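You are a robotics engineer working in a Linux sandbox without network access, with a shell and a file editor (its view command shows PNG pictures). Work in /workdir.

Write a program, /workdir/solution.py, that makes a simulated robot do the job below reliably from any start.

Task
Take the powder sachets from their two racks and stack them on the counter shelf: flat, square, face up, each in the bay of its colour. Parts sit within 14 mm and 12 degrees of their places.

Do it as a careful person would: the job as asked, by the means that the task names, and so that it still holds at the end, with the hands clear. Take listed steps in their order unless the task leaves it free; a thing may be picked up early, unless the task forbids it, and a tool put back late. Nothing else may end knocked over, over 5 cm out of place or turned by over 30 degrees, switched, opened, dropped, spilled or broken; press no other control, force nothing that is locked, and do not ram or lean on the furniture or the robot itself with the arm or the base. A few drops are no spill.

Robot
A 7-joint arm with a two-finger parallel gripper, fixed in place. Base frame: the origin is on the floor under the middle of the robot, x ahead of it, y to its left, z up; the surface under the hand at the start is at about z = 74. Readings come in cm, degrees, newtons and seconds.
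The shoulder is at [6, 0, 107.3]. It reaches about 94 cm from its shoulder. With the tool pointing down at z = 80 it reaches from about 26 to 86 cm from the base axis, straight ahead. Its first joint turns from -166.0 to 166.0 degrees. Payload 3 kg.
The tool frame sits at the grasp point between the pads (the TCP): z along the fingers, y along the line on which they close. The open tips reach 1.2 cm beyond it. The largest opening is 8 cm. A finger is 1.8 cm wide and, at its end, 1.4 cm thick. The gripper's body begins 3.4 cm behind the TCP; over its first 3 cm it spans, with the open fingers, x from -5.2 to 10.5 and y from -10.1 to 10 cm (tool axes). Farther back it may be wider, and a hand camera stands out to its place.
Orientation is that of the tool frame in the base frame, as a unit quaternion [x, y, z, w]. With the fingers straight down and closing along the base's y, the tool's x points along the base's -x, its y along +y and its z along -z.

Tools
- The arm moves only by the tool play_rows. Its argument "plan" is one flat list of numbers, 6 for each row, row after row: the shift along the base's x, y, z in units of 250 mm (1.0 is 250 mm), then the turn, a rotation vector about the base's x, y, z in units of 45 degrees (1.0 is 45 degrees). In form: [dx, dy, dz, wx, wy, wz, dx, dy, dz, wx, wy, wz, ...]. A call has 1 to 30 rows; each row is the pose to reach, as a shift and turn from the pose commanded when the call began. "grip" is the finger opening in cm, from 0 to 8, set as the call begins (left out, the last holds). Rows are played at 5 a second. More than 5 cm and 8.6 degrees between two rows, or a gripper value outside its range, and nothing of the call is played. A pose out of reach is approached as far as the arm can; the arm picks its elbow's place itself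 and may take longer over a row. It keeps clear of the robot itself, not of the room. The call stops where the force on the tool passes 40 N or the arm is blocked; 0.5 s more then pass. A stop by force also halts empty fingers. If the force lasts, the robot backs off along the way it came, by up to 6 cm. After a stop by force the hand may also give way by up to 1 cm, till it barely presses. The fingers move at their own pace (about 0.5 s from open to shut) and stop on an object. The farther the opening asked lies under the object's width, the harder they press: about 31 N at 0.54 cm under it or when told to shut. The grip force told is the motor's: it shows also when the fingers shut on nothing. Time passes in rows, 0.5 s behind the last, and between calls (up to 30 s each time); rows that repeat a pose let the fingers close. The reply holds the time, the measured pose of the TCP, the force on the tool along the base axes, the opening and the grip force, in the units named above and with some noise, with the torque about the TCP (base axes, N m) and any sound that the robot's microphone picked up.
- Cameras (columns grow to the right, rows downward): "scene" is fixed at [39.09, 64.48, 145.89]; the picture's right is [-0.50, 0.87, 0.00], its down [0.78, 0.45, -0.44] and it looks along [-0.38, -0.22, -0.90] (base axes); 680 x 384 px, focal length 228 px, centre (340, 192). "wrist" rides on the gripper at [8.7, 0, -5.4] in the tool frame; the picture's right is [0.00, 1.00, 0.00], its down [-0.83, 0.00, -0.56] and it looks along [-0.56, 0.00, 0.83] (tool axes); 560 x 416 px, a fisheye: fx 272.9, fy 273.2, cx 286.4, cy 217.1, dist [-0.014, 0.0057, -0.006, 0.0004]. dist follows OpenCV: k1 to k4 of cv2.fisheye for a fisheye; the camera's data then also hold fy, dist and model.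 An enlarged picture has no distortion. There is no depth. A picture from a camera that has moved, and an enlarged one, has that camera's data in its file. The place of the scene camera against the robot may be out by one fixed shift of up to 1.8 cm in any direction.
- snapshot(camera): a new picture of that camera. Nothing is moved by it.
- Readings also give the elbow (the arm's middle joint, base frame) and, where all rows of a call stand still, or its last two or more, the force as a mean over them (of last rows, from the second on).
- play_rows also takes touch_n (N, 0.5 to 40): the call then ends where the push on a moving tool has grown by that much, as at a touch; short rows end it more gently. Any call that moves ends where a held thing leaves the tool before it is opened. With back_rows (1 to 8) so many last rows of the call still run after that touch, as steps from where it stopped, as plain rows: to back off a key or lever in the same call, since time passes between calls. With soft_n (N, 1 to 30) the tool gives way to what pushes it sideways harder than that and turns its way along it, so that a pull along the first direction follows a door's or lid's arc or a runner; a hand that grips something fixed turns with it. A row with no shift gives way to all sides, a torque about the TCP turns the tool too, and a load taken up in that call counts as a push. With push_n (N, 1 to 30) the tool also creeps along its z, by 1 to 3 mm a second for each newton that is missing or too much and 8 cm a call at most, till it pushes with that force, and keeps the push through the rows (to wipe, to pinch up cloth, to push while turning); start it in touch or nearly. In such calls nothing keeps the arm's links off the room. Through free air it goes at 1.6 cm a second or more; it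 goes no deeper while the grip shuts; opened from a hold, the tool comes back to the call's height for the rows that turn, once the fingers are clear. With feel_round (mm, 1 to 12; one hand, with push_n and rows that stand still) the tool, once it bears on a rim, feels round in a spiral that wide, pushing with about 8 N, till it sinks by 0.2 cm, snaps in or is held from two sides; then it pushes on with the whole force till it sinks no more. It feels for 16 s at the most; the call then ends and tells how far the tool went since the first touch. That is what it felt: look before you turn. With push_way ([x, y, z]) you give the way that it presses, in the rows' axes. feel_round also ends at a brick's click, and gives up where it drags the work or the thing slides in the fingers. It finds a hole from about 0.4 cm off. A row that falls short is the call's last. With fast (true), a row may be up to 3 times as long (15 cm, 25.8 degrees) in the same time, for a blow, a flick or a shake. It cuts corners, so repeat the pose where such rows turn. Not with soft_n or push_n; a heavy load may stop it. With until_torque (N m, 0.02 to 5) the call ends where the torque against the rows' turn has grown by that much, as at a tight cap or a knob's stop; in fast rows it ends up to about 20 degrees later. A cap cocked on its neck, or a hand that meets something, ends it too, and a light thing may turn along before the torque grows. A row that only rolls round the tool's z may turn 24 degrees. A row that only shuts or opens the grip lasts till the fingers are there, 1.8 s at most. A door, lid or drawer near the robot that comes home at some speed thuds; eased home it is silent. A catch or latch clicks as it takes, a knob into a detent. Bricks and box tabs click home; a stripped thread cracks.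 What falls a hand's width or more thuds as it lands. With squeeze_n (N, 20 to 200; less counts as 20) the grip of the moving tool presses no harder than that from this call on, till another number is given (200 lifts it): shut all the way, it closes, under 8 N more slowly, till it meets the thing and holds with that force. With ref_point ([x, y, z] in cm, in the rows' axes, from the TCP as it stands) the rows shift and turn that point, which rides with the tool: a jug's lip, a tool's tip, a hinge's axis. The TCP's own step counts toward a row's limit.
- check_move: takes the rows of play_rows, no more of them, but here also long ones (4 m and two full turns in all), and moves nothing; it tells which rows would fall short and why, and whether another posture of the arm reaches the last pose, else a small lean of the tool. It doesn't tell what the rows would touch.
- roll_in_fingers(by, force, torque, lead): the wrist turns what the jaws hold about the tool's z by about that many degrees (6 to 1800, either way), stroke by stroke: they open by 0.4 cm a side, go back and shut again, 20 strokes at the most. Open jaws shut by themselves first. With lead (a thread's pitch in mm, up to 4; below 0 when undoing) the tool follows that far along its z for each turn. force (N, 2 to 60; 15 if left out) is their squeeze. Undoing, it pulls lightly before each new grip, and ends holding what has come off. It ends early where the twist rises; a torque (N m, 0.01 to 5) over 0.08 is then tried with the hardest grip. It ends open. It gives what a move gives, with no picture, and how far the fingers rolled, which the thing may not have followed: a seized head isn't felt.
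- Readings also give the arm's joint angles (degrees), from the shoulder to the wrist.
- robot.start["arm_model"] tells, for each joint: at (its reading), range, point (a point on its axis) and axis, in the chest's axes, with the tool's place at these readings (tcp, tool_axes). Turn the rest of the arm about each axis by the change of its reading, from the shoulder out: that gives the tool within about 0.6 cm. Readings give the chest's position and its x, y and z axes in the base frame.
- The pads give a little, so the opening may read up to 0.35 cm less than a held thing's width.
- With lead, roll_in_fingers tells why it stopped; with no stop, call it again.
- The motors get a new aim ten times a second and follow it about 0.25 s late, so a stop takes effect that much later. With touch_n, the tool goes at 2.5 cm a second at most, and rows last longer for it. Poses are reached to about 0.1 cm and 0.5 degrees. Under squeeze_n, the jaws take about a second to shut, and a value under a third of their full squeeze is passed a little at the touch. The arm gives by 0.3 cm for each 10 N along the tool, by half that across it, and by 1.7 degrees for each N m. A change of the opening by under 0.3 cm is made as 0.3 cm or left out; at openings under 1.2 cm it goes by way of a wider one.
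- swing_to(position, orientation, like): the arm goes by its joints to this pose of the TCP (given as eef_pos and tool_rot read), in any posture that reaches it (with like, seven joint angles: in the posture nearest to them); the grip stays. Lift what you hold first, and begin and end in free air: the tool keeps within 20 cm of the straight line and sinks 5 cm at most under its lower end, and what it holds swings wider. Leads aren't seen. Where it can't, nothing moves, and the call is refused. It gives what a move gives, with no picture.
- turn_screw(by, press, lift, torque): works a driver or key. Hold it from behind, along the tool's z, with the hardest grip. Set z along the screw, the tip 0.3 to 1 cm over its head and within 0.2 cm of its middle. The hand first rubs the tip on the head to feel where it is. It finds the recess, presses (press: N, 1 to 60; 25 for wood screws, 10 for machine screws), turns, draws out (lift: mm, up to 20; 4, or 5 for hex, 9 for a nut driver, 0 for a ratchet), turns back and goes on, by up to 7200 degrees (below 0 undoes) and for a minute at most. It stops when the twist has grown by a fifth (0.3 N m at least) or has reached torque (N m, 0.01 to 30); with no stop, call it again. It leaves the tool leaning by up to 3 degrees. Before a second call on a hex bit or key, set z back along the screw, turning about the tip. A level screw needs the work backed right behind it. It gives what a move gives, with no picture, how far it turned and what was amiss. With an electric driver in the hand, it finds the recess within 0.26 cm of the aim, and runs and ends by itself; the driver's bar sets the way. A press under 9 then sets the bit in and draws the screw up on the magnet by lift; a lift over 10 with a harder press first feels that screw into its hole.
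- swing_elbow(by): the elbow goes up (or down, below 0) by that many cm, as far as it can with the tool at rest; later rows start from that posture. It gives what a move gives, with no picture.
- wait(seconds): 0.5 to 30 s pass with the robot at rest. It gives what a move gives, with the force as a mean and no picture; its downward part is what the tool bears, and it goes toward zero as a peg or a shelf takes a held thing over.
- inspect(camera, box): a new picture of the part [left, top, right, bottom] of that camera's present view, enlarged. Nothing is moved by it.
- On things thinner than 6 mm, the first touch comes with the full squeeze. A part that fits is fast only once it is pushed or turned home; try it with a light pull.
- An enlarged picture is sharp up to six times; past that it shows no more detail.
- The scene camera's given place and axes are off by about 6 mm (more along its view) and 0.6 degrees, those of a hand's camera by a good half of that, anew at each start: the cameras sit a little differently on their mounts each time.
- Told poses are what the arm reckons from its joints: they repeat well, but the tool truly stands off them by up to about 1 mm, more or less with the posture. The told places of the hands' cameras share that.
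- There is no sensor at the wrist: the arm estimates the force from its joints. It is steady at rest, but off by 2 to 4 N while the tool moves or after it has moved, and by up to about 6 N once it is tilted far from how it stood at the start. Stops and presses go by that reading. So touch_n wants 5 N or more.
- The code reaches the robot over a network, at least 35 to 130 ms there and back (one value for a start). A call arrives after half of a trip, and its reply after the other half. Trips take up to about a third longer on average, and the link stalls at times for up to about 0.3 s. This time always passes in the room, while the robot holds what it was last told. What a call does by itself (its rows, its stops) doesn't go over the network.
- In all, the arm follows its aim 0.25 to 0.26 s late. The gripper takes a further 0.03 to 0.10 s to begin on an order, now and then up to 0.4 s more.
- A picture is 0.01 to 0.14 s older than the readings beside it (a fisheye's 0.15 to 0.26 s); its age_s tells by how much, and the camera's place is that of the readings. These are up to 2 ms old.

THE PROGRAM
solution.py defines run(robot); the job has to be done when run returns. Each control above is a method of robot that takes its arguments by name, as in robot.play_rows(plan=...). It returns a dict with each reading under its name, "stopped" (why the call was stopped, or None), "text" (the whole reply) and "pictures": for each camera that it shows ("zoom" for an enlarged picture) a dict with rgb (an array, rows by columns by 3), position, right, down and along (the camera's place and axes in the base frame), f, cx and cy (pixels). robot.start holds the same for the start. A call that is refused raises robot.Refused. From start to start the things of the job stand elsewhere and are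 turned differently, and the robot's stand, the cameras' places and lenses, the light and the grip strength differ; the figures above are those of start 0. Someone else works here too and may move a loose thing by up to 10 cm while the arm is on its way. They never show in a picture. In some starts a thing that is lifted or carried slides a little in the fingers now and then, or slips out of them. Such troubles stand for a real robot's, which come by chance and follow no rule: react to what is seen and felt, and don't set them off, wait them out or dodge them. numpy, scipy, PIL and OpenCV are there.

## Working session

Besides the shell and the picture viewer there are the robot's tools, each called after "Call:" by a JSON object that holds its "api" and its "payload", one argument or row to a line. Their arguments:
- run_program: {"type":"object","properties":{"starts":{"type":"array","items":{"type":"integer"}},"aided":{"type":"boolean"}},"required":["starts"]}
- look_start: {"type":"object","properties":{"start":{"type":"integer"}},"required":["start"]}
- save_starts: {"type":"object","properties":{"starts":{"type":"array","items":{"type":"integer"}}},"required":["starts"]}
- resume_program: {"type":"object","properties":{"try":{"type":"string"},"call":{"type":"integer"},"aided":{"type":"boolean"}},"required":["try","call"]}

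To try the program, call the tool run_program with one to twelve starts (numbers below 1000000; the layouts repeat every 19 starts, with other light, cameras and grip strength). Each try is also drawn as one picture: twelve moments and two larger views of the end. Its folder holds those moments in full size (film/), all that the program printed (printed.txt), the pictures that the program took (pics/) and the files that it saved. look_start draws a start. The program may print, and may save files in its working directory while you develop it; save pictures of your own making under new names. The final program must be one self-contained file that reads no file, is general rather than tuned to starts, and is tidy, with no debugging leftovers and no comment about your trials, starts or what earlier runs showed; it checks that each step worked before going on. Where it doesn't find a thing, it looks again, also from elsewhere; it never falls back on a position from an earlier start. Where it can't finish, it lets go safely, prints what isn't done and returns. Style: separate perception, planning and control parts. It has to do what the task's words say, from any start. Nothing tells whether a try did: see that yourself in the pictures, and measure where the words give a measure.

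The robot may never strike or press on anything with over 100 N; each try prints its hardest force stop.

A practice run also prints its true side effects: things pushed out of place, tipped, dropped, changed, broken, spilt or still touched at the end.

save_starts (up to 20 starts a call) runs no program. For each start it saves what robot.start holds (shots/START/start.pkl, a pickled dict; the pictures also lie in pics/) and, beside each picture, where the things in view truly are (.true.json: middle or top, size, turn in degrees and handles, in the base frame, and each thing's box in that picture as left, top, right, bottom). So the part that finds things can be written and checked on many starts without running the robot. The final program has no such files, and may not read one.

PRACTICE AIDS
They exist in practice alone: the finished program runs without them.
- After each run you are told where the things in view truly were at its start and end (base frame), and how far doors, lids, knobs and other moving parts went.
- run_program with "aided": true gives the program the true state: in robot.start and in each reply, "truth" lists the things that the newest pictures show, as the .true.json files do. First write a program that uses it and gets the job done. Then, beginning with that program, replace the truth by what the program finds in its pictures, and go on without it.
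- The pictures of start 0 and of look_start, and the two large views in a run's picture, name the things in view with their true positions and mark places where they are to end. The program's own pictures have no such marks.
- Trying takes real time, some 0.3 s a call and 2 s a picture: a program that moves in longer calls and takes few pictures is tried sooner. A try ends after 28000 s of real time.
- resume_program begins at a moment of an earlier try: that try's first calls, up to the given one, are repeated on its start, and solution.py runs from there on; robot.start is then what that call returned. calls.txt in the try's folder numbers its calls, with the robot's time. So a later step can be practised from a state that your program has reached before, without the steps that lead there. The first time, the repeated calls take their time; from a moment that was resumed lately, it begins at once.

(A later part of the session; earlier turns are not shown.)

View /tmp/a.png

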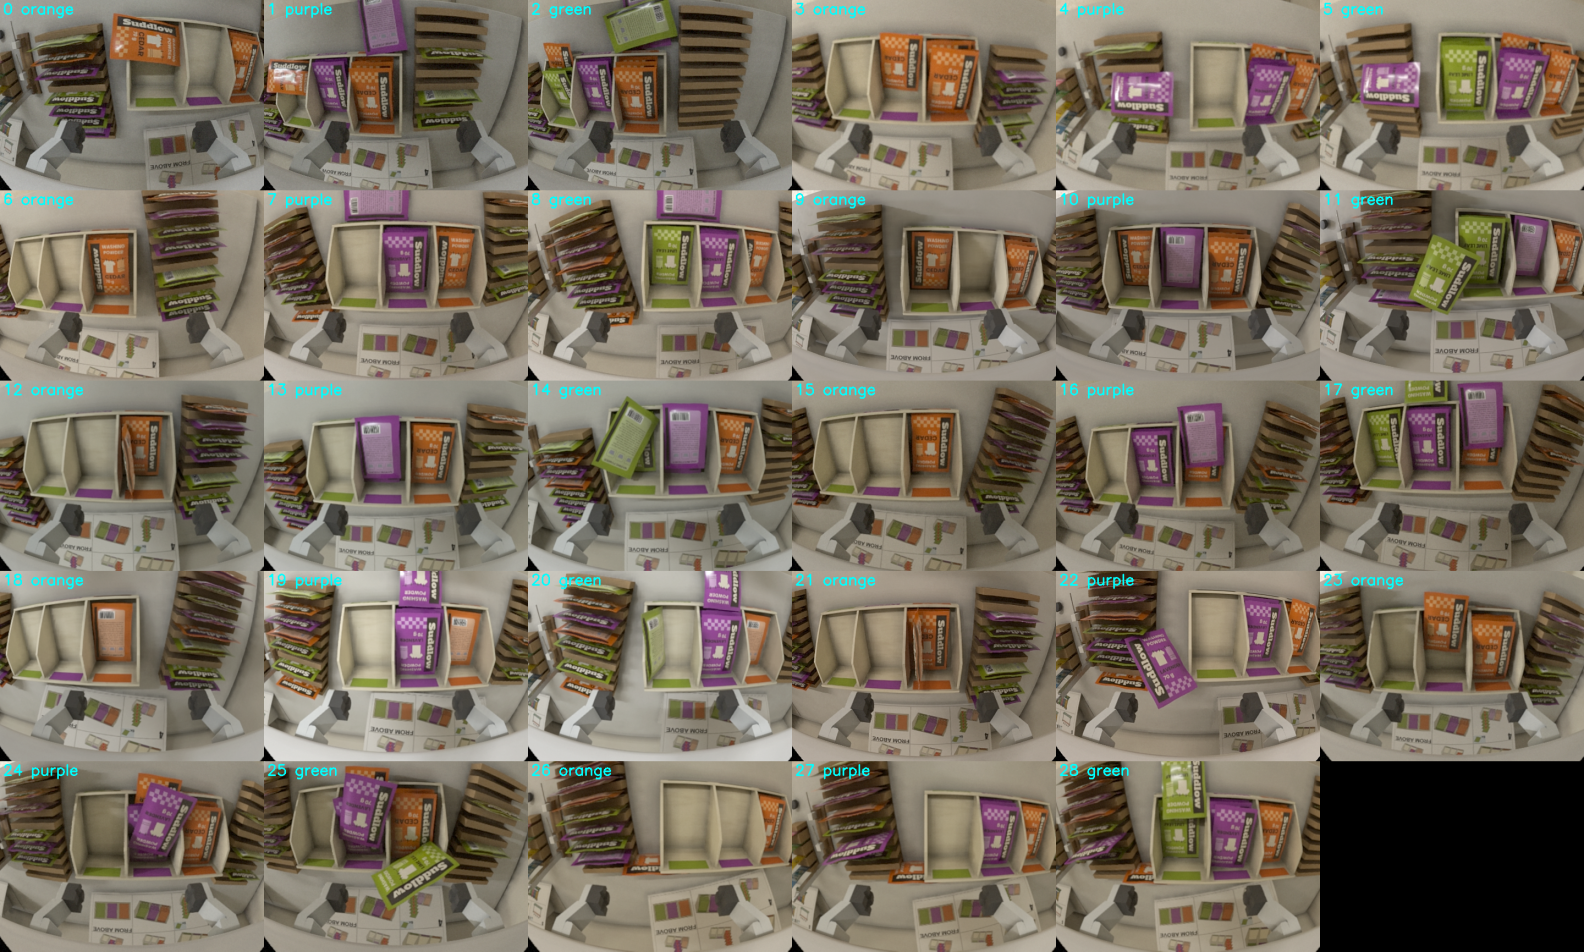

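```bash
cd /workdir; cat dev/build.sh; wc -l src/*; cat src/00_head.py src/10_shapes.py src/20_view.py
```

```text
#!/bin/sh
cd /workdir; cat src/*.py > solution.py; [ "$1" = final ] || cat dev/harness.py $1 >> solution.py; python3 -c "import solution"
   17 src/00_head.py
  212 src/10_shapes.py
  234 src/20_view.py
  105 src/30_read.py
  149 src/40_plan.py
   92 src/50_control.py
  313 src/60_job.py
 1122 total
"""Stack the powder sachets from their two racks in the bays of the counter shelf.

A sachet is wider than the gripper opens, so it is pinched by its faces at the
top edge, stood on its lower edge beside one wall of its bay, and then tipped
over with a finger under it until it lies face up.

Parts: shapes, perception, planning, control, the job.  Units: cm, degrees, N.
"""
from dataclasses import dataclass, field, replace
from itertools import chain

import cv2
import numpy as np
from scipy.ndimage import map_coordinates, uniform_filter1d
from scipy.optimize import least_squares
from scipy.spatial.transform import Rotation

# =============================================================================
# Shapes
# =============================================================================

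TABLE = 74.0
UP = np.array([0.0, 0.0, 1.0])
COLOURS = ("orange", "purple", "green")
SIDES = {1: "left", -1: "right"}

LENGTH, WIDTH, THICK = 15.5, 9.6, 1.4           # a sachet: x along it, y toward its name band
BAND_HALF, BAND_NEAR, BAND_FAR = 6.8, 1.8, 4.15
LAYER = 1.45                                    # what each sachet adds to a stack

SLOTS, PITCH, SLOT_WIDTH = 9, 3.5, 1.7          # a rack: x runs along its slots' row
RACK_HALF, BLOCK_HALF = 16.3, 8.15
RACK_FLOOR, RACK_TOP = 74.5, 79.5
SACHET_TOP = RACK_FLOOR + WIDTH

BAYS, BAY_PITCH, WALL = 3, 12.0, 0.6            # the shelf: x runs from lip to back wall
BAY_DEEP, BAY_WIDE = 8.6, 5.7                   # half the inside of a bay
SHELF_FLOOR, LIP_TOP, WALL_TOP, BACK_TOP = 74.8, 76.5, 84.3, 85.0
WALL_KNEE = 1.7                                 # where the dividers' slope ends
LABEL_HALF, LABEL_LOW, LABEL_HIGH = 4.5, 81.0, 84.0

PALM, TIP = 3.4, 1.2                            # the hand's body behind, its tips beyond the TCP
FINGER_HALF = 0.9
PINCH = 2.0                                     # how far under a sachet's top edge the TCP takes it


def turn(axis, degrees):
    return Rotation.from_rotvec(np.radians(degrees) * np.asarray(axis, float)).as_matrix()


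def wrap(degrees):
    return (degrees + 180.0) % 360.0 - 180.0


def apart(pose, other):
    """Whether two poses on the table (x, y, yaw) differ by more than the errors of seeing them."""
    return np.hypot(*(pose - other)[:2]) > 1.5 or abs(wrap(pose[2] - other[2])) > 4.0


@dataclass
class Frame:
    """A place and its axes (columns) in the base frame."""
    origin: np.ndarray
    axes: np.ndarray

    @staticmethod
    def on_table(pose):
        """The frame of a thing that stands at (x, y, yaw); heights stay absolute."""
        return Frame(np.array([pose[0], pose[1], 0.0]), turn(UP, pose[2]))

    def to_base(self, points):
        return np.asarray(points, float) @ self.axes.T + self.origin

    def to_local(self, points):
        return (np.asarray(points, float) - self.origin) @ self.axes

    def shifted(self, shift):
        return Frame(self.origin + shift, self.axes)

    def turn_to(self, other):
        return Rotation.from_matrix(other.axes @ self.axes.T).as_rotvec(degrees=True)

    def toward(self, other, share):
        """The frame at that share of the straight way to the other."""
        return Frame(self.origin + share * (other.origin - self.origin), turn(self.turn_to(other), share) @ self.axes)


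def box(x, y, z):
    """A solid as six half-spaces (normal, offset), from its three ranges."""
    return np.array([[-1, 0, 0, -min(x)], [1, 0, 0, max(x)], [0, -1, 0, -min(y)],
                     [0, 1, 0, max(y)], [0, 0, -1, -min(z)], [0, 0, 1, max(z)]], float)


def grid(*ranges):
    return np.stack(np.meshgrid(*ranges, indexing="ij"), -1)


def along_edges(edges, spacing):
    """Sample points on line segments, with the direction of the segment at each."""
    points, tangents = [], []
    for a, b in np.array(edges, float):
        length = np.linalg.norm(b - a)
        count = max(2, int(length / spacing))
        points.append(a + np.outer((np.arange(count) + 0.5) / count, b - a))
        tangents.append(np.tile((b - a) / length, (count, 1)))
    return np.vstack(points), np.vstack(tangents)


@dataclass
class Sachet:
    colour: str
    facing: int         # its printed face looks along (+1) or against (-1) the rack's x


UNREAD = Sachet("unread", 0)


@dataclass
class Rack:
    pose: np.ndarray    # x, y, yaw
    side: int           # left (+1) or right (-1) of the shelf
    slots: list = field(default_factory=lambda: [UNREAD] * SLOTS)
    drawn: float = 0.0  # how far the robot has drawn it in
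    BRIGHT_TOPS = False
    PERIOD = (PITCH, 0.0, 0.0)

    def __str__(self):
        return f"the {SIDES[self.side]} rack"

    def filled(self):
        return [slot for slot, sachet in enumerate(self.slots) if sachet]

    def known(self):
        return [slot for slot in self.filled() if self.slots[slot] is not UNREAD]

    @staticmethod
    def slot_x(slot):
        return (slot - (SLOTS - 1) / 2) * PITCH

    @staticmethod
    def tints():
        """The range of its colours' distances from the table's grey."""
        return 0.25, np.inf

    def blocks(self):
        sides = [self.slot_x(k) + s * SLOT_WIDTH / 2 for k in range(SLOTS) for s in (-1, 1)]
        return np.reshape([-RACK_HALF] + sides + [RACK_HALF], (-1, 2))

    def solids(self):
        solids = [box(x, (-BLOCK_HALF, BLOCK_HALF), (TABLE, RACK_TOP)) for x in self.blocks()]
        solids.append(box((-RACK_HALF, RACK_HALF), (-BLOCK_HALF, BLOCK_HALF), (TABLE, RACK_FLOOR)))
        for x in map(self.slot_x, self.filled()):
            solids.append(box((x - 0.5, x + 0.5), (-LENGTH / 2, LENGTH / 2), (RACK_FLOOR, SACHET_TOP)))
        return solids

    def edges(self):
        y, z = BLOCK_HALF, RACK_TOP
        sides = [((x, -y, z), (x, y, z)) for x in self.blocks().ravel()]
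        ends = [((a + 0.2, s * y, z), (b - 0.2, s * y, z)) for a, b in self.blocks() for s in (-1, 1)]
        feet = [((-RACK_HALF, s * y, TABLE), (RACK_HALF, s * y, TABLE)) for s in (-1, 1)]
        return along_edges(sides + ends + ends + feet, 0.8)

    def outline(self):
        corners = list(grid((-RACK_HALF, RACK_HALF), (-BLOCK_HALF, BLOCK_HALF), (TABLE, RACK_TOP)).reshape(-1, 3))
        corners += [(self.slot_x(k), s * LENGTH / 2, SACHET_TOP) for k in self.filled() for s in (-1, 1)]
        return np.array(corners)


@dataclass
class Shelf:
    pose: np.ndarray
    colours: list = field(default_factory=list)
    counts: list = field(default_factory=lambda: [0] * BAYS)
    BRIGHT_TOPS = True
    PERIOD = (0.0, BAY_PITCH, 0.0)

    def __str__(self):
        return "the shelf"

    @staticmethod
    def bay_y(bay):
        return (1 - bay) * BAY_PITCH

    def tints(self):
        return 0.06, np.inf if any(self.counts) else 0.3

    def level(self, bay):
        return SHELF_FLOOR + LAYER * self.counts[bay]

    def solids(self):
        deep, wide = BAY_DEEP + WALL, 1.5 * BAY_PITCH + WALL / 2
        solids = [box((-deep, deep), (-wide, wide), (TABLE, SHELF_FLOOR)),
                  box((-deep, -BAY_DEEP), (-wide, wide), (TABLE, LIP_TOP)),
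                  box((BAY_DEEP, deep), (-wide, wide), (TABLE, BACK_TOP))]
        slope = np.array([LIP_TOP - WALL_TOP, 0, WALL_KNEE + BAY_DEEP])
        slope /= np.linalg.norm(slope)
        for y in BAY_PITCH * np.arange(-1.5, 2):
            divider = box((-BAY_DEEP, BAY_DEEP), (y - WALL / 2, y + WALL / 2), (TABLE, WALL_TOP))
            solids.append(np.vstack([divider, np.append(slope, slope @ (WALL_KNEE, 0, WALL_TOP))]))
        for bay in range(BAYS):
            y = self.bay_y(bay)
            solids.append(box((-8.2, 8.2), (y - 5.3, y + 5.3), (TABLE, self.level(bay))))
        return solids

    def edges(self):
        """The rims of the walls' tops, each running with its top on the left."""
        deep, wide = BAY_DEEP + WALL, 1.5 * BAY_PITCH + WALL / 2
        edges = [((x, -s * wide, z), (x, s * wide, z)) for x, z, s in
                 ((-deep, LIP_TOP, -1), (-BAY_DEEP, LIP_TOP, 1), (BAY_DEEP, BACK_TOP, -1), (deep, BACK_TOP, 1))]
        for y in BAY_PITCH * np.arange(-1.5, 2):
            for s in (-1, 1):
                side = y - s * WALL / 2
                line = [(-BAY_DEEP, side, LIP_TOP), (WALL_KNEE, side, WALL_TOP), (BAY_DEEP, side, WALL_TOP)][::s]
                edges += [line[:2], line[1:]]
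        return along_edges(edges, 0.7)

    def outline(self):
        deep, wide = BAY_DEEP + WALL, 1.5 * BAY_PITCH + WALL / 2
        profile = ((-deep, TABLE), (-deep, LIP_TOP), (WALL_KNEE, WALL_TOP), (deep, BACK_TOP), (deep, TABLE))
        return np.array([(x, y, z) for x, z in profile for y in (-wide, wide)])


def hand_solids(opening):
    """The hand as its own camera sees it, in the tool frame."""
    fingers = [box((-1.3, 1.3), (s * (opening / 2 - 0.2), s * (opening / 2 + 3.0)), (-4, TIP + 0.2)) for s in (-1, 1)]
    return fingers + [box((-3.2, 3.2), (-11, 11), (-12, -PALM + 0.3))]



# =============================================================================
# Perception
# =============================================================================

SURE = 0.55     # the support from which a fitted pose is believed


def hidden(eye, points, solids):
    """Which of the points lie behind one of the convex solids, seen from the eye."""
    rays = points - eye
    blocked = np.zeros(rays.shape[:-1], bool)
    for solid in solids:
        room = solid[:, 3] - 0.04 - solid[:, :3] @ eye
        rate = rays @ solid[:, :3].T
        rate[np.abs(rate) < 1e-9] = 1e-9
        cut = room / rate
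        enter = np.where(rate < 0, cut, 0).max(-1)
        leave = np.where(rate > 0, cut, 1).min(-1)
        blocked |= np.maximum(enter, 0) < np.minimum(leave, 1)
    return blocked


class View:
    """A picture of the hand camera.  `mount` is the camera's error: turn (rad) and shift."""

    def __init__(self, picture, tool, hand, mount):
        self.rgb = np.asarray(picture["rgb"], np.float32)
        self.log = np.log(cv2.GaussianBlur(self.rgb, (0, 0), 0.8) + 12.0)
        self.focal = np.array([picture["f"], picture.get("fy", picture["f"])])
        self.centre = np.array([picture["cx"], picture["cy"]])
        self.dist = picture["dist"]
        self.told = Frame(np.array(picture["position"], float),
                          np.array([picture["right"], picture["down"], picture["along"]], float).T)
        self.tool, self.hand = tool, hand
        chroma = -np.diff(self.log, axis=-1)
        plain = chroma[(np.abs(chroma - (0.06, 0.15)) < 0.25).all(-1) & (self.rgb.min(-1) > 40)]
        self.grey = np.percentile(plain, 25, axis=0) if len(plain) > 1000 else np.array([0.05, 0.1])
        self.remount(mount)

    def remount(self, mount):
        self.camera = Frame(self.told.to_base(mount[3:]), self.told.axes @ Rotation.from_rotvec(mount[:3]).as_matrix())

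    def project(self, points):
        local = self.camera.to_local(points)
        radius = np.hypot(local[..., 0], local[..., 1]) + 1e-9
        angle = np.arctan2(radius, local[..., 2])
        bent = angle * np.polyval([*self.dist[::-1], 1.0], np.minimum(angle, 1.3) ** 2)
        return self.centre + self.focal * local[..., :2] * (bent / radius)[..., None]

    def sees(self, points, things=()):
        """Which points are inside the picture and not behind the hand or one of the things."""
        pixels = self.project(points)
        seen = (pixels > 3).all(-1) & (pixels < np.array(self.rgb.shape[1::-1]) - 4).all(-1)
        seen &= np.linalg.norm((pixels - self.centre) / self.focal, axis=-1) < 1.0
        blockers = [(self.tool, self.hand)] + [(Frame.on_table(t.pose), t.solids()) for t in things]
        for frame, solids in blockers:
            seen[seen] = ~hidden(frame.to_local(self.camera.origin), frame.to_local(points[seen]), solids)
        return seen

    @staticmethod
    def read(image, pixels):
        where = [pixels[..., 1], pixels[..., 0]]
        return np.stack([map_coordinates(image[..., c], where, order=1, mode="nearest") for c in range(3)], -1)

    def colours(self, points):
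        """Brightness (a logarithm) and chroma (red to green, green to blue, against grey) at the points."""
        log = self.read(self.log, self.project(points))
        return log.max(-1), -np.diff(log, axis=-1) - self.grey


class EdgeMatch:
    """The edge strength across each visible edge point of a thing, at its assumed pose."""
    STEP = 0.5

    def __init__(self, view, thing, others, reach):
        frame = Frame.on_table(thing.pose)
        local, tangents = thing.edges()
        seen = view.sees(frame.to_base(local), [thing, *others])
        self.view, self.local = view, local[seen]
        points = frame.to_base(self.local)
        self.pixels = view.project(points)
        along = view.project(frame.to_base(self.local + 0.05 * tangents[seen])) - self.pixels
        along /= np.linalg.norm(along, axis=1, keepdims=True) + 1e-9
        self.normals = along[:, ::-1] * (1, -1)
        self.slopes = np.stack([(self.offsets(thing.pose + step) / 0.02) for step in 0.02 * np.eye(3)], -1)
        span = np.abs(self.slopes) @ reach
        self.half = int((min(span.max(initial=0), 60) + 6) / self.STEP)
        across = self.STEP * np.arange(-self.half, self.half + 1)
        line = self.pixels[:, None] + across[:, None] * self.normals[:, None]
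        colour = np.mean([view.read(view.log, line + k * along[:, None]) for k in (-2, 0, 2)], 0)
        gradient = np.gradient(colour, self.STEP, axis=1)
        self.strength = np.linalg.norm(gradient, axis=-1)
        if thing.BRIGHT_TOPS:
            self.strength *= gradient.sum(-1) > -0.3 * self.strength

    def offsets(self, pose):
        """How far the edges move in the picture, across themselves, if the thing is at `pose`."""
        moved = self.view.project(Frame.on_table(pose).to_base(self.local))
        return ((moved - self.pixels) * self.normals).sum(-1)

    def best_shift(self, reach):
        """The change of pose, within reach, that lays the most edges onto edges of the picture."""
        capped = self.strength / (self.strength + 0.06)
        sharp = capped - uniform_filter1d(capped, 17, axis=1)
        shifts = grid(*[np.arange(-r, r + 1e-6, s) for r, s in zip(reach, (0.15, 0.15, 0.6))]).reshape(-1, 3)
        score = np.zeros(len(shifts))
        for profile, slope in zip(sharp, self.slopes):
            index = np.rint(shifts @ slope / self.STEP).astype(int) + self.half
            score += profile[np.clip(index, 0, 2 * self.half)]
        return shifts[score.argmax()]

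    def lock(self, window):
        """Take for each point the strongest edge within `window` pixels."""
        width = int(window / self.STEP)
        part = self.strength[:, self.half - width:self.half + width + 1]
        best = part.argmax(1)
        inner = np.clip(best, 1, 2 * width - 1)
        left, peak, right = (part[np.arange(len(part)), inner + k] for k in (-1, 0, 1))
        fine = 0.5 * (right - left) / np.maximum(2 * peak - left - right, 1e-6)
        self.found = (inner - width + np.clip(fine, -1, 1)) * self.STEP
        self.weight = (best == inner) * (peak > 0.02) * peak / (peak + 0.05)
        return self

    def misfit(self, pose):
        return self.weight * (self.offsets(pose) - self.found)

    def support(self, pose):
        """The share of the edge points that have an edge of the picture right under them."""
        hits = (self.weight > 0) & (np.abs(self.offsets(pose) - self.found) < 1.0)
        return hits.sum() / max(len(hits), 80)


def fit_edges(view, thing, others):
    """Move the thing's pose onto its edges in the picture; gives the support for the new pose."""
    reach = (1.5, 1.5, 4.2)
    thing.pose = thing.pose + EdgeMatch(view, thing, others, reach).best_shift(reach)
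    for window in (3.0, 2.5):
        match, prior = EdgeMatch(view, thing, others, np.zeros(3)).lock(window), thing.pose
        thing.pose = least_squares(lambda pose: np.append(match.misfit(pose), pose - prior), prior,
                                   loss="cauchy", f_scale=0.4, diff_step=1e-6).x
    return match.support(thing.pose)


def calibrate(views, shelf):
    """Find the hand camera's mounting error, and the shelf's pose, from views all round it."""
    spread = np.array([0.006] * 3 + [0.3] * 3)
    guess = np.append(np.zeros(6), shelf.pose)

    def misfit(values):
        for view in views:
            view.remount(values[:6])
        return np.concatenate([match.misfit(values[6:]) for match in matches] + [values[:6] / spread])

    for reach, window in ((1.5, 5.5), (0.9, 5.5), (0.6, 4.0), (0, 4.0), (0, 2.5), (0, 2.5)):
        matches = []
        for view in views:
            shelf.pose = guess[6:]
            if reach:
                within = reach * np.array([1.0, 1.0, 2.0])
                shelf.pose = shelf.pose + EdgeMatch(view, shelf, (), within).best_shift(within)
            matches.append(EdgeMatch(view, shelf, (), np.zeros(3)).lock(window))
        guess = least_squares(misfit, guess, loss="soft_l1", f_scale=0.4, x_scale=np.append(spread, (1, 1, 3))).x
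        misfit(guess)
    shelf.pose = guess[6:]
    return guess[:6], min(match.support(shelf.pose) for match in matches)


def silhouette(view, thing):
    """The thing's outline, cast from the camera onto the level of the racks' tops."""
    rays = Frame.on_table(thing.pose).to_base(thing.outline()) - view.camera.origin
    cast = view.camera.origin + rays * (RACK_TOP - view.camera.origin[2]) / rays[:, 2:]
    return cv2.convexHull(cast[:, :2].astype(np.float32))[:, 0]


def outline_matches(view, thing, others, radius, yaws):
    """Poses near the thing's at which its outline encloses tint and is ringed by grey, best first."""
    cell, span = 0.5, 30.0
    steps = np.arange(-radius - span, radius + span + cell / 2, cell)
    points = grid(thing.pose[0] + steps, thing.pose[1] + steps, [RACK_TOP])[:, :, 0]
    tint = np.linalg.norm(view.colours(points)[1], axis=-1)
    least, most = thing.tints()
    evidence = np.clip(np.minimum(2 * (tint / least - 1), 4 * (1 - tint / most)), -1, 1) * view.sees(points)
    evidence = np.ascontiguousarray(evidence.T, np.float32)
    for other in others:
        cv2.fillConvexPoly(evidence, np.int32(np.rint((silhouette(view, other) - points[0, 0, :2]) / cell)), 0.0)
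    found = []
    for yaw in yaws:
        inside = np.zeros((int(2 * span / cell) + 1,) * 2, np.float32)
        outline = silhouette(view, replace(thing, pose=np.append(thing.pose[:2], yaw)))
        cv2.fillConvexPoly(inside, np.int32(np.rint((outline - thing.pose[:2] + span) / cell)), 1.0)
        ring = cv2.dilate(inside, np.ones((7, 7))) - inside
        score = cv2.matchTemplate(evidence, inside / inside.sum() - 0.5 * ring / ring.sum(), cv2.TM_CCORR)
        for _ in range(3):
            _, best, _, where = cv2.minMaxLoc(score)
            found.append((best, np.append(thing.pose[:2] + np.array(where) * cell - radius, yaw)))
            cv2.circle(score, where, int(12 / cell), -9.0, -1)
    return sorted(found, key=lambda match: -match[0])


def best_fit(view, thing, others, poses):
    """Fit the thing's edges from each of the poses; gives the support and pose of the fit whose outline matches too."""
    found = [(0.0, 0.0, thing.pose)]
    for pose in poses:
        guess = replace(thing, pose=pose)
        support = fit_edges(view, guess, others)
        outline = outline_matches(view, guess, others, 0.0, guess.pose[2:])[0][0]
        if outline > 0.4:
            found.append((support + outline, support, guess.pose))
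    return max(found, key=lambda match: match[0])[1:]


def search(view, thing, others, radius, swing):
    """Look for the thing within `radius` and `swing` of its pose; gives the support and the pose found."""
    seeds, poses = [], []
    for score, pose in outline_matches(view, thing, others, radius, thing.pose[2] + np.arange(-swing, swing + 1, 5.0)):
        if score > 0.3 and all(np.hypot(*(pose - old)[:2]) > 8 or abs(pose[2] - old[2]) > 20 for old in seeds):
            seeds.append(pose)
    for pose in seeds[:4]:
        for near in (6.0, 2.0):
            yaws = pose[2] + near * np.arange(-2, 2.1, 0.4)
            pose = outline_matches(view, replace(thing, pose=pose), others, near, yaws)[0][1]
        poses += [pose + k * turn(UP, pose[2]) @ thing.PERIOD for k in (-1, 0, 1)]
    return best_fit(view, thing, others, poses)


def track(view, thing, others):
    """The pose of a thing that was seen before, or None if the view doesn't show it plainly."""
    outlined = outline_matches(view, thing, others, 11.0, thing.pose[2:])[0][1]
    support, pose = best_fit(view, thing, others, [thing.pose, outlined])
    if support < SURE or apart(pose, thing.pose):
        support, pose = search(view, thing, others, 13.0, 35.0)
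    return pose if support > SURE else None
```

```bash
cd /workdir; cat src/30_read.py src/40_plan.py
```

```text
HUES = np.array([(0.693, 0.721), (0.668, -0.744), (-0.164, 0.986)])     # of COLOURS, as directions of chroma


def colour_votes(view, points):
    """For each colour, the share of the points that clearly have its hue."""
    chroma = view.colours(points.reshape(-1, 3))[1]
    along = chroma @ HUES.T
    clear = along.max(1) > 0.35
    return np.bincount(along.argmax(1)[clear], minlength=len(COLOURS)) / max(len(chroma), 1)


def lettering(view, points, seen):
    """The contrast along rows of points 1 mm apart: high on the name band, low on a sachet's back."""
    brightness = view.read(view.log, view.project(points)).mean(-1)
    detail = brightness - uniform_filter1d(brightness, 21, axis=-1)
    return np.sqrt(np.mean(detail[seen] ** 2))


def read_bays(view, shelf):
    """The colour of each bay's label, or None unless all three are plain to see."""
    colours = []
    for bay in range(BAYS):
        label = grid([BAY_DEEP], shelf.bay_y(bay) + np.linspace(-0.8, 0.8, 15) * LABEL_HALF,
                     np.linspace(LABEL_LOW + 0.6, LABEL_HIGH - 0.6, 4))
        votes = colour_votes(view, Frame.on_table(shelf.pose).to_base(label))
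        colours.append(COLOURS[votes.argmax()] if votes.max() > 0.6 else None)
    return colours if set(colours) == set(COLOURS) else None


def read_slot(view, rack, slot):
    """Votes for the colour of the sachet in the slot, and a vote (-1 to 1) for its facing."""
    frame, x = Frame.on_table(rack.pose), rack.slot_x(slot)
    aside = frame.to_local(view.camera.origin)[0] - x
    top = grid([x], np.arange(-7.4, 7.5, 0.2), SACHET_TOP - np.arange(0, 0.35, 0.1))
    ends = grid([x], np.outer([-1, 1], np.arange(6.6, 7.6, 0.15)).ravel(), SACHET_TOP - np.arange(0.2, 2, 0.15))
    seams = frame.to_base(np.vstack([top.reshape(-1, 3), ends.reshape(-1, 3)]))
    votes = colour_votes(view, seams[view.sees(seams)])
    band = grid([x + 0.52 * np.sign(aside)], np.arange(-4.5, 4.5, 0.1), SACHET_TOP - np.arange(1.3, 2.8, 0.15))
    band = frame.to_base(band[0].swapaxes(0, 1))
    seen = view.sees(band, [rack])
    if abs(aside) < 5 or seen.mean() < 0.8:
        return votes, 0.0
    return votes, np.sign(aside) * np.clip((lettering(view, band, seen) - 0.085) / 0.03, -1, 1)


def read_slots(view, rack):
    return [read_slot(view, rack, slot) for slot in range(SLOTS)]


def judge_slots(readings):
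    """What each slot holds, by the votes of several views; UNREAD where they don't make it plain."""
    sachets = []
    for slot in zip(*readings):
        votes, facing = (np.sum(column, 0) for column in zip(*slot))
        plain = abs(facing) > 0.8 and np.diff(np.sort(votes))[-1] > 0.65
        sachets.append(Sachet(COLOURS[votes.argmax()], int(np.sign(facing))) if plain else UNREAD)
    return sachets


def slot_filled(view, rack, slot):
    """Whether a slot, seen from above, shows the print and folds of a sachet rather than bare wood."""
    frame = Frame.on_table(rack.pose)
    side = np.sign(frame.to_local(view.camera.origin)[1])
    strip = grid(rack.slot_x(slot) + np.arange(-0.7, 0.71, 0.1), side * np.arange(-2.5, 6.5, 0.1), [SACHET_TOP - 2])
    log = view.read(view.log, view.project(frame.to_base(strip[:, :, 0])))
    detail = np.sqrt(np.mean((log - uniform_filter1d(log, 31, axis=1)) ** 2, axis=(1, 2)))
    return detail.max() + np.sqrt(np.diff(log, axis=-1).var(1).sum(-1)).max() > 0.23


def pinched_right(view, colour):
    """Whether the fingers are on a seam of that colour, with the rack's side where it should be from there."""
    seam = view.tool.to_base(grid(np.arange(3.5, 7, 0.05), np.arange(-0.25, 0.26, 0.05), [-PINCH]))
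    side = grid(BLOCK_HALF + np.array([-1.0, 1.0]), [-2, -1.75, -1.5, 1.5, 1.75, 2], [view.tool.origin[2] - RACK_TOP])
    wood, counter = np.linalg.norm(view.colours(view.tool.to_base(side[:, :, 0]))[1], axis=-1).mean(1)
    return colour_votes(view, seam)[COLOURS.index(colour)] > 0.08 and wood > counter + 0.1


def match_band(view, shelf, bay, level):
    """How well, and at which pose in the bay, the colourless name band of a sachet lying on `level` fits."""
    cell, slack = 0.1, 30
    xs, ys = (cell * np.arange(-half - slack, half + slack + 1) for half in np.rint([LENGTH, WIDTH] / np.array(2 * cell)))
    x, y = np.meshgrid(np.abs(xs[slack:-slack]), ys[slack:-slack], indexing="ij")
    band = (x < BAND_HALF) & (y > BAND_NEAR) & (y < BAND_FAR)
    ring = (x < BAND_HALF + 0.6) & (y > BAND_NEAR - 0.5) & (y < BAND_FAR + 0.4) & ~band
    weight = np.where(x > BAND_HALF - 0.6, 3.0, 1.0)
    pattern = weight * ring / weight[ring].sum() - weight * band / weight[band].sum()
    points = grid(xs, ys, [level + 0.75 * THICK])[:, :, 0]
    hue, found = HUES[COLOURS.index(shelf.colours[bay])], []
    for yaw in np.arange(-15, 15.1, 1.5):
        in_bay = Frame.on_table((0, shelf.bay_y(bay), yaw)).to_base(points)
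        tint = np.clip(4 * view.colours(Frame.on_table(shelf.pose).to_base(in_bay))[1] @ hue - 0.8, 0, 1)
        score = cv2.matchTemplate(np.float32(tint), np.float32(pattern), cv2.TM_CCORR)
        shift = cell * (np.array(np.unravel_index(score.argmax(), score.shape)) - slack)
        found.append((score.max(), np.append(turn(UP, yaw)[:2, :2] @ shift, yaw)))
    return max(found, key=lambda match: match[0])


def read_top(view, shelf, bay):
    """The pose in its bay of the top sachet, or None unless it has the bay's colour and lies flat and face up."""
    level = shelf.level(bay) - LAYER
    score, pose = match_band(view, shelf, bay, level)
    raised = match_band(view, shelf, bay, level + 2 * LAYER)[0]
    return pose if score > max(0.55, raised) else None


# =============================================================================
# Planning
# =============================================================================

REACH = 78.5                    # from the shoulder's axis, with the fingers down and the elbow still bent
HOVER, SWING, PARK = 96.0, 99.5, 108.0          # heights of the tool: on straight ways, on swings, at the end
SNUG_OPENING, PICK_OPENING, LAY_OPENING = 1.7, 2.3, 4.2
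LEAN = 16.0                     # of a sachet as it is stood in its bay, to keep the fingers off the right divider
LOWEST = 83.6                   # of the leaning tool, to keep the palm off the left divider
FOOT, HEEL = 1.15, 0.85         # from the divider to the middle of its lower edge: as stood, and once let go


def heading(degrees):
    return turn(UP, degrees)[:, 0]


def downward(point, yaw, tilt=0.0):
    """The tool at a point with its fingers down; its camera is on the side opposite to `yaw`."""
    return Frame(np.array(point, float), turn(UP, yaw) @ turn((0, 1, 0), tilt) @ np.diag([-1.0, 1.0, -1.0]))


def at_height(tool, height):
    return tool.shifted(UP * (height - tool.origin[2]))


class Kinematics:
    """The arm's model, to choose postures with the elbow up."""

    def __init__(self, start):
        model = start["arm_model"]
        self.rest = np.array(model["at"], float)
        self.low, self.high = np.array(model["range"], float).T + [[6.0], [-6.0]]
        self.points = np.array(model["point"], float) + start["chest position"]
        self.axes = np.array(model["axis"], float)
        self.axes /= np.linalg.norm(self.axes, axis=1, keepdims=True)
        self.tool = Frame(np.array(model["tcp"], float) + start["chest position"], np.array(model["tool_axes"]).T)
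        self.shoulder = self.points[1] * (1, 1, 0)

    def forward(self, joints):
        """The tool's frame and the Jacobian (lengths in units of 30 cm) at these joint angles."""
        turns = Rotation.from_rotvec(self.axes * np.radians(joints - self.rest)[:, None]).as_matrix()
        link, points, axes = Frame(np.zeros(3), np.eye(3)), [], []
        for point, axis, rotation in zip(self.points, self.axes, turns):
            points.append(link.to_base(point))
            axes.append(link.axes @ axis)
            link = Frame(link.to_base(point - rotation @ point), link.axes @ rotation)
        tool = Frame(link.to_base(self.tool.origin), link.axes @ self.tool.axes)
        return tool, np.vstack([np.cross(axes, tool.origin - points).T / 30, np.transpose(axes)])

    def posture(self, goal):
        """Joint angles that put the tool at the goal, or None."""
        away = goal.origin - self.shoulder
        bearing = np.degrees(np.arctan2(away[1], away[0]))
        yaw = np.degrees(np.arctan2(-goal.axes[0, 1], goal.axes[1, 1]))
        middle = (self.low[6] + self.high[6]) / 2
        natural = np.array([bearing, 20, 0, 110, 0, 50, middle + wrap(bearing - yaw - middle)])
        joints = np.clip(natural, self.low, self.high)
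        for step in range(50):
            tool, jacobian = self.forward(joints)
            error = np.append((goal.origin - tool.origin) / 30, Rotation.from_matrix(goal.axes @ tool.axes.T).as_rotvec())
            free = np.ones(7, bool)
            for _ in range(2):
                part = jacobian * free
                inverse = part.T @ np.linalg.inv(part @ part.T + 1e-3 * np.eye(6))
                change = np.degrees(inverse @ error)
                if step < 20:
                    change += 0.3 * (np.eye(7) - inverse @ part) @ ((natural - joints) * free)
                free &= ~((joints <= self.low) & (change < 0) | (joints >= self.high) & (change > 0))
            joints = np.clip(joints + change * min(1, 20 / (np.abs(change).max() + 1e-9)), self.low, self.high)
        return joints if np.linalg.norm(error) < 0.005 else None

    def within_reach(self, tool):
        """The tool's frame, drawn in toward the shoulder as far as needed."""
        away = (tool.origin - self.shoulder) * (1, 1, 0)
        return tool.shifted(away * min(0, REACH / np.linalg.norm(away) - 1))

    def overreach(self, rack, slot):
        """How far the rack has to slide along its row toward the robot for the slot to be in reach."""
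        along, across, _ = Frame.on_table(rack.pose).to_local(self.shoulder)
        return rack.slot_x(slot) - along - np.sqrt(max(REACH ** 2 - across ** 2, 0))


def shelf_views(shelf):
    """Places from which to see the shelf: from its front first, then from its other sides."""
    frame, yaw = Frame.on_table(shelf.pose), shelf.pose[2]
    return [downward(frame.to_base((-3, 0, 104)), yaw, 8), downward(frame.to_base((0, 4, 102)), yaw - 90),
            downward(frame.to_base((0, -4, 102)), yaw + 90), downward(frame.to_base((0, 0, 97)), yaw + 180)]


def rack_views(shelf, side):
    """Places from which to see what stands beside the shelf."""
    frame, yaw = Frame.on_table(shelf.pose), shelf.pose[2]
    return [downward(frame.to_base((x, side * y, z)), yaw + 90 * side)
            for x, y, z in ((0, 28, 101), (-6, 24, 104), (4, 32, 104))]


def over_slot(rack, slot, height):
    """The tool over a slot, ready to pinch, with its camera on the side of the shelf."""
    return downward(Frame.on_table(rack.pose).to_base((rack.slot_x(slot), 0, height)), rack.pose[2] + 90 * rack.side)


def over_bay(shelf, bay, face, height):
    """The tool over a bay, turned so that a face that looks along `face` times its y looks to the right."""
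    point = Frame.on_table(shelf.pose).to_base((0, shelf.bay_y(bay), height))
    return downward(point, shelf.pose[2] + (180 if face > 0 else 0))


class Laying:
    """Places of the tool that stand a sachet by a bay's right divider and let it sink over to the left."""

    def __init__(self, shelf, bay, face, offset):
        above = over_bay(shelf, bay, face, 0)
        self.upright, self.level = above.axes, shelf.level(bay)
        self.bay = Frame(above.to_base((-offset, 0, 0)), turn(UP, shelf.pose[2]))

    def standing(self, lift=0.0):
        """The tool with the leaning sachet's lower edge `lift` above the stack; the higher, the wider of the divider."""
        sin, cos = np.sin(np.radians(LEAN)), np.cos(np.radians(LEAN))
        y = FOOT - BAY_WIDE + (WIDTH - PINCH) * sin + np.clip(0.2 * (lift - 0.5), 0, 0.6)
        z = max(self.level + THICK / 2 * sin + (WIDTH - PINCH) * cos + lift, LOWEST)
        return Frame(self.bay.to_base((0, y, z)), turn(self.bay.axes[:, 0], -LEAN) @ self.upright)

    def entry(self):
        return at_height(self.standing(WIDTH), HOVER)

    def propping(self, slope, opening):
        """The upright tool as its left finger bears the sachet's top edge, as low as the palm may go."""
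        span = WIDTH - THICK
        pad = HEEL - BAY_WIDE + span * np.cos(np.radians(slope)) + THICK / 2
        tip = max(self.level + span * np.sin(np.radians(slope)), BACK_TOP + 0.4 - PALM - TIP)
        return Frame(self.bay.to_base((0, pad - opening / 2, tip + TIP)), self.upright)

    def released(self):
        """The tool once its finger has left the sachet."""
        return self.propping(30, LAY_OPENING).shifted(0.5 * (self.bay.axes[:, 1] + UP))


def needs_nudge(pose):
    """Whether a sachet at this pose in its bay is askew, or too far toward the front, where no wall holds it."""
    return pose[0] < -0.75 or abs(pose[2]) > 7


def plan_nudge(shelf, bay):
    """The tool before the front edge of a bay's top sachet, and where it has pushed that edge home."""
    tip = max(shelf.level(bay) - LAYER + 0.3, LIP_TOP + 0.3)
    home = Frame.on_table(shelf.pose).to_base((-LENGTH / 2 - FINGER_HALF, shelf.bay_y(bay), tip + TIP))
    return [downward(home - way * heading(shelf.pose[2]), shelf.pose[2]) for way in (4.0, 0.0)]
```

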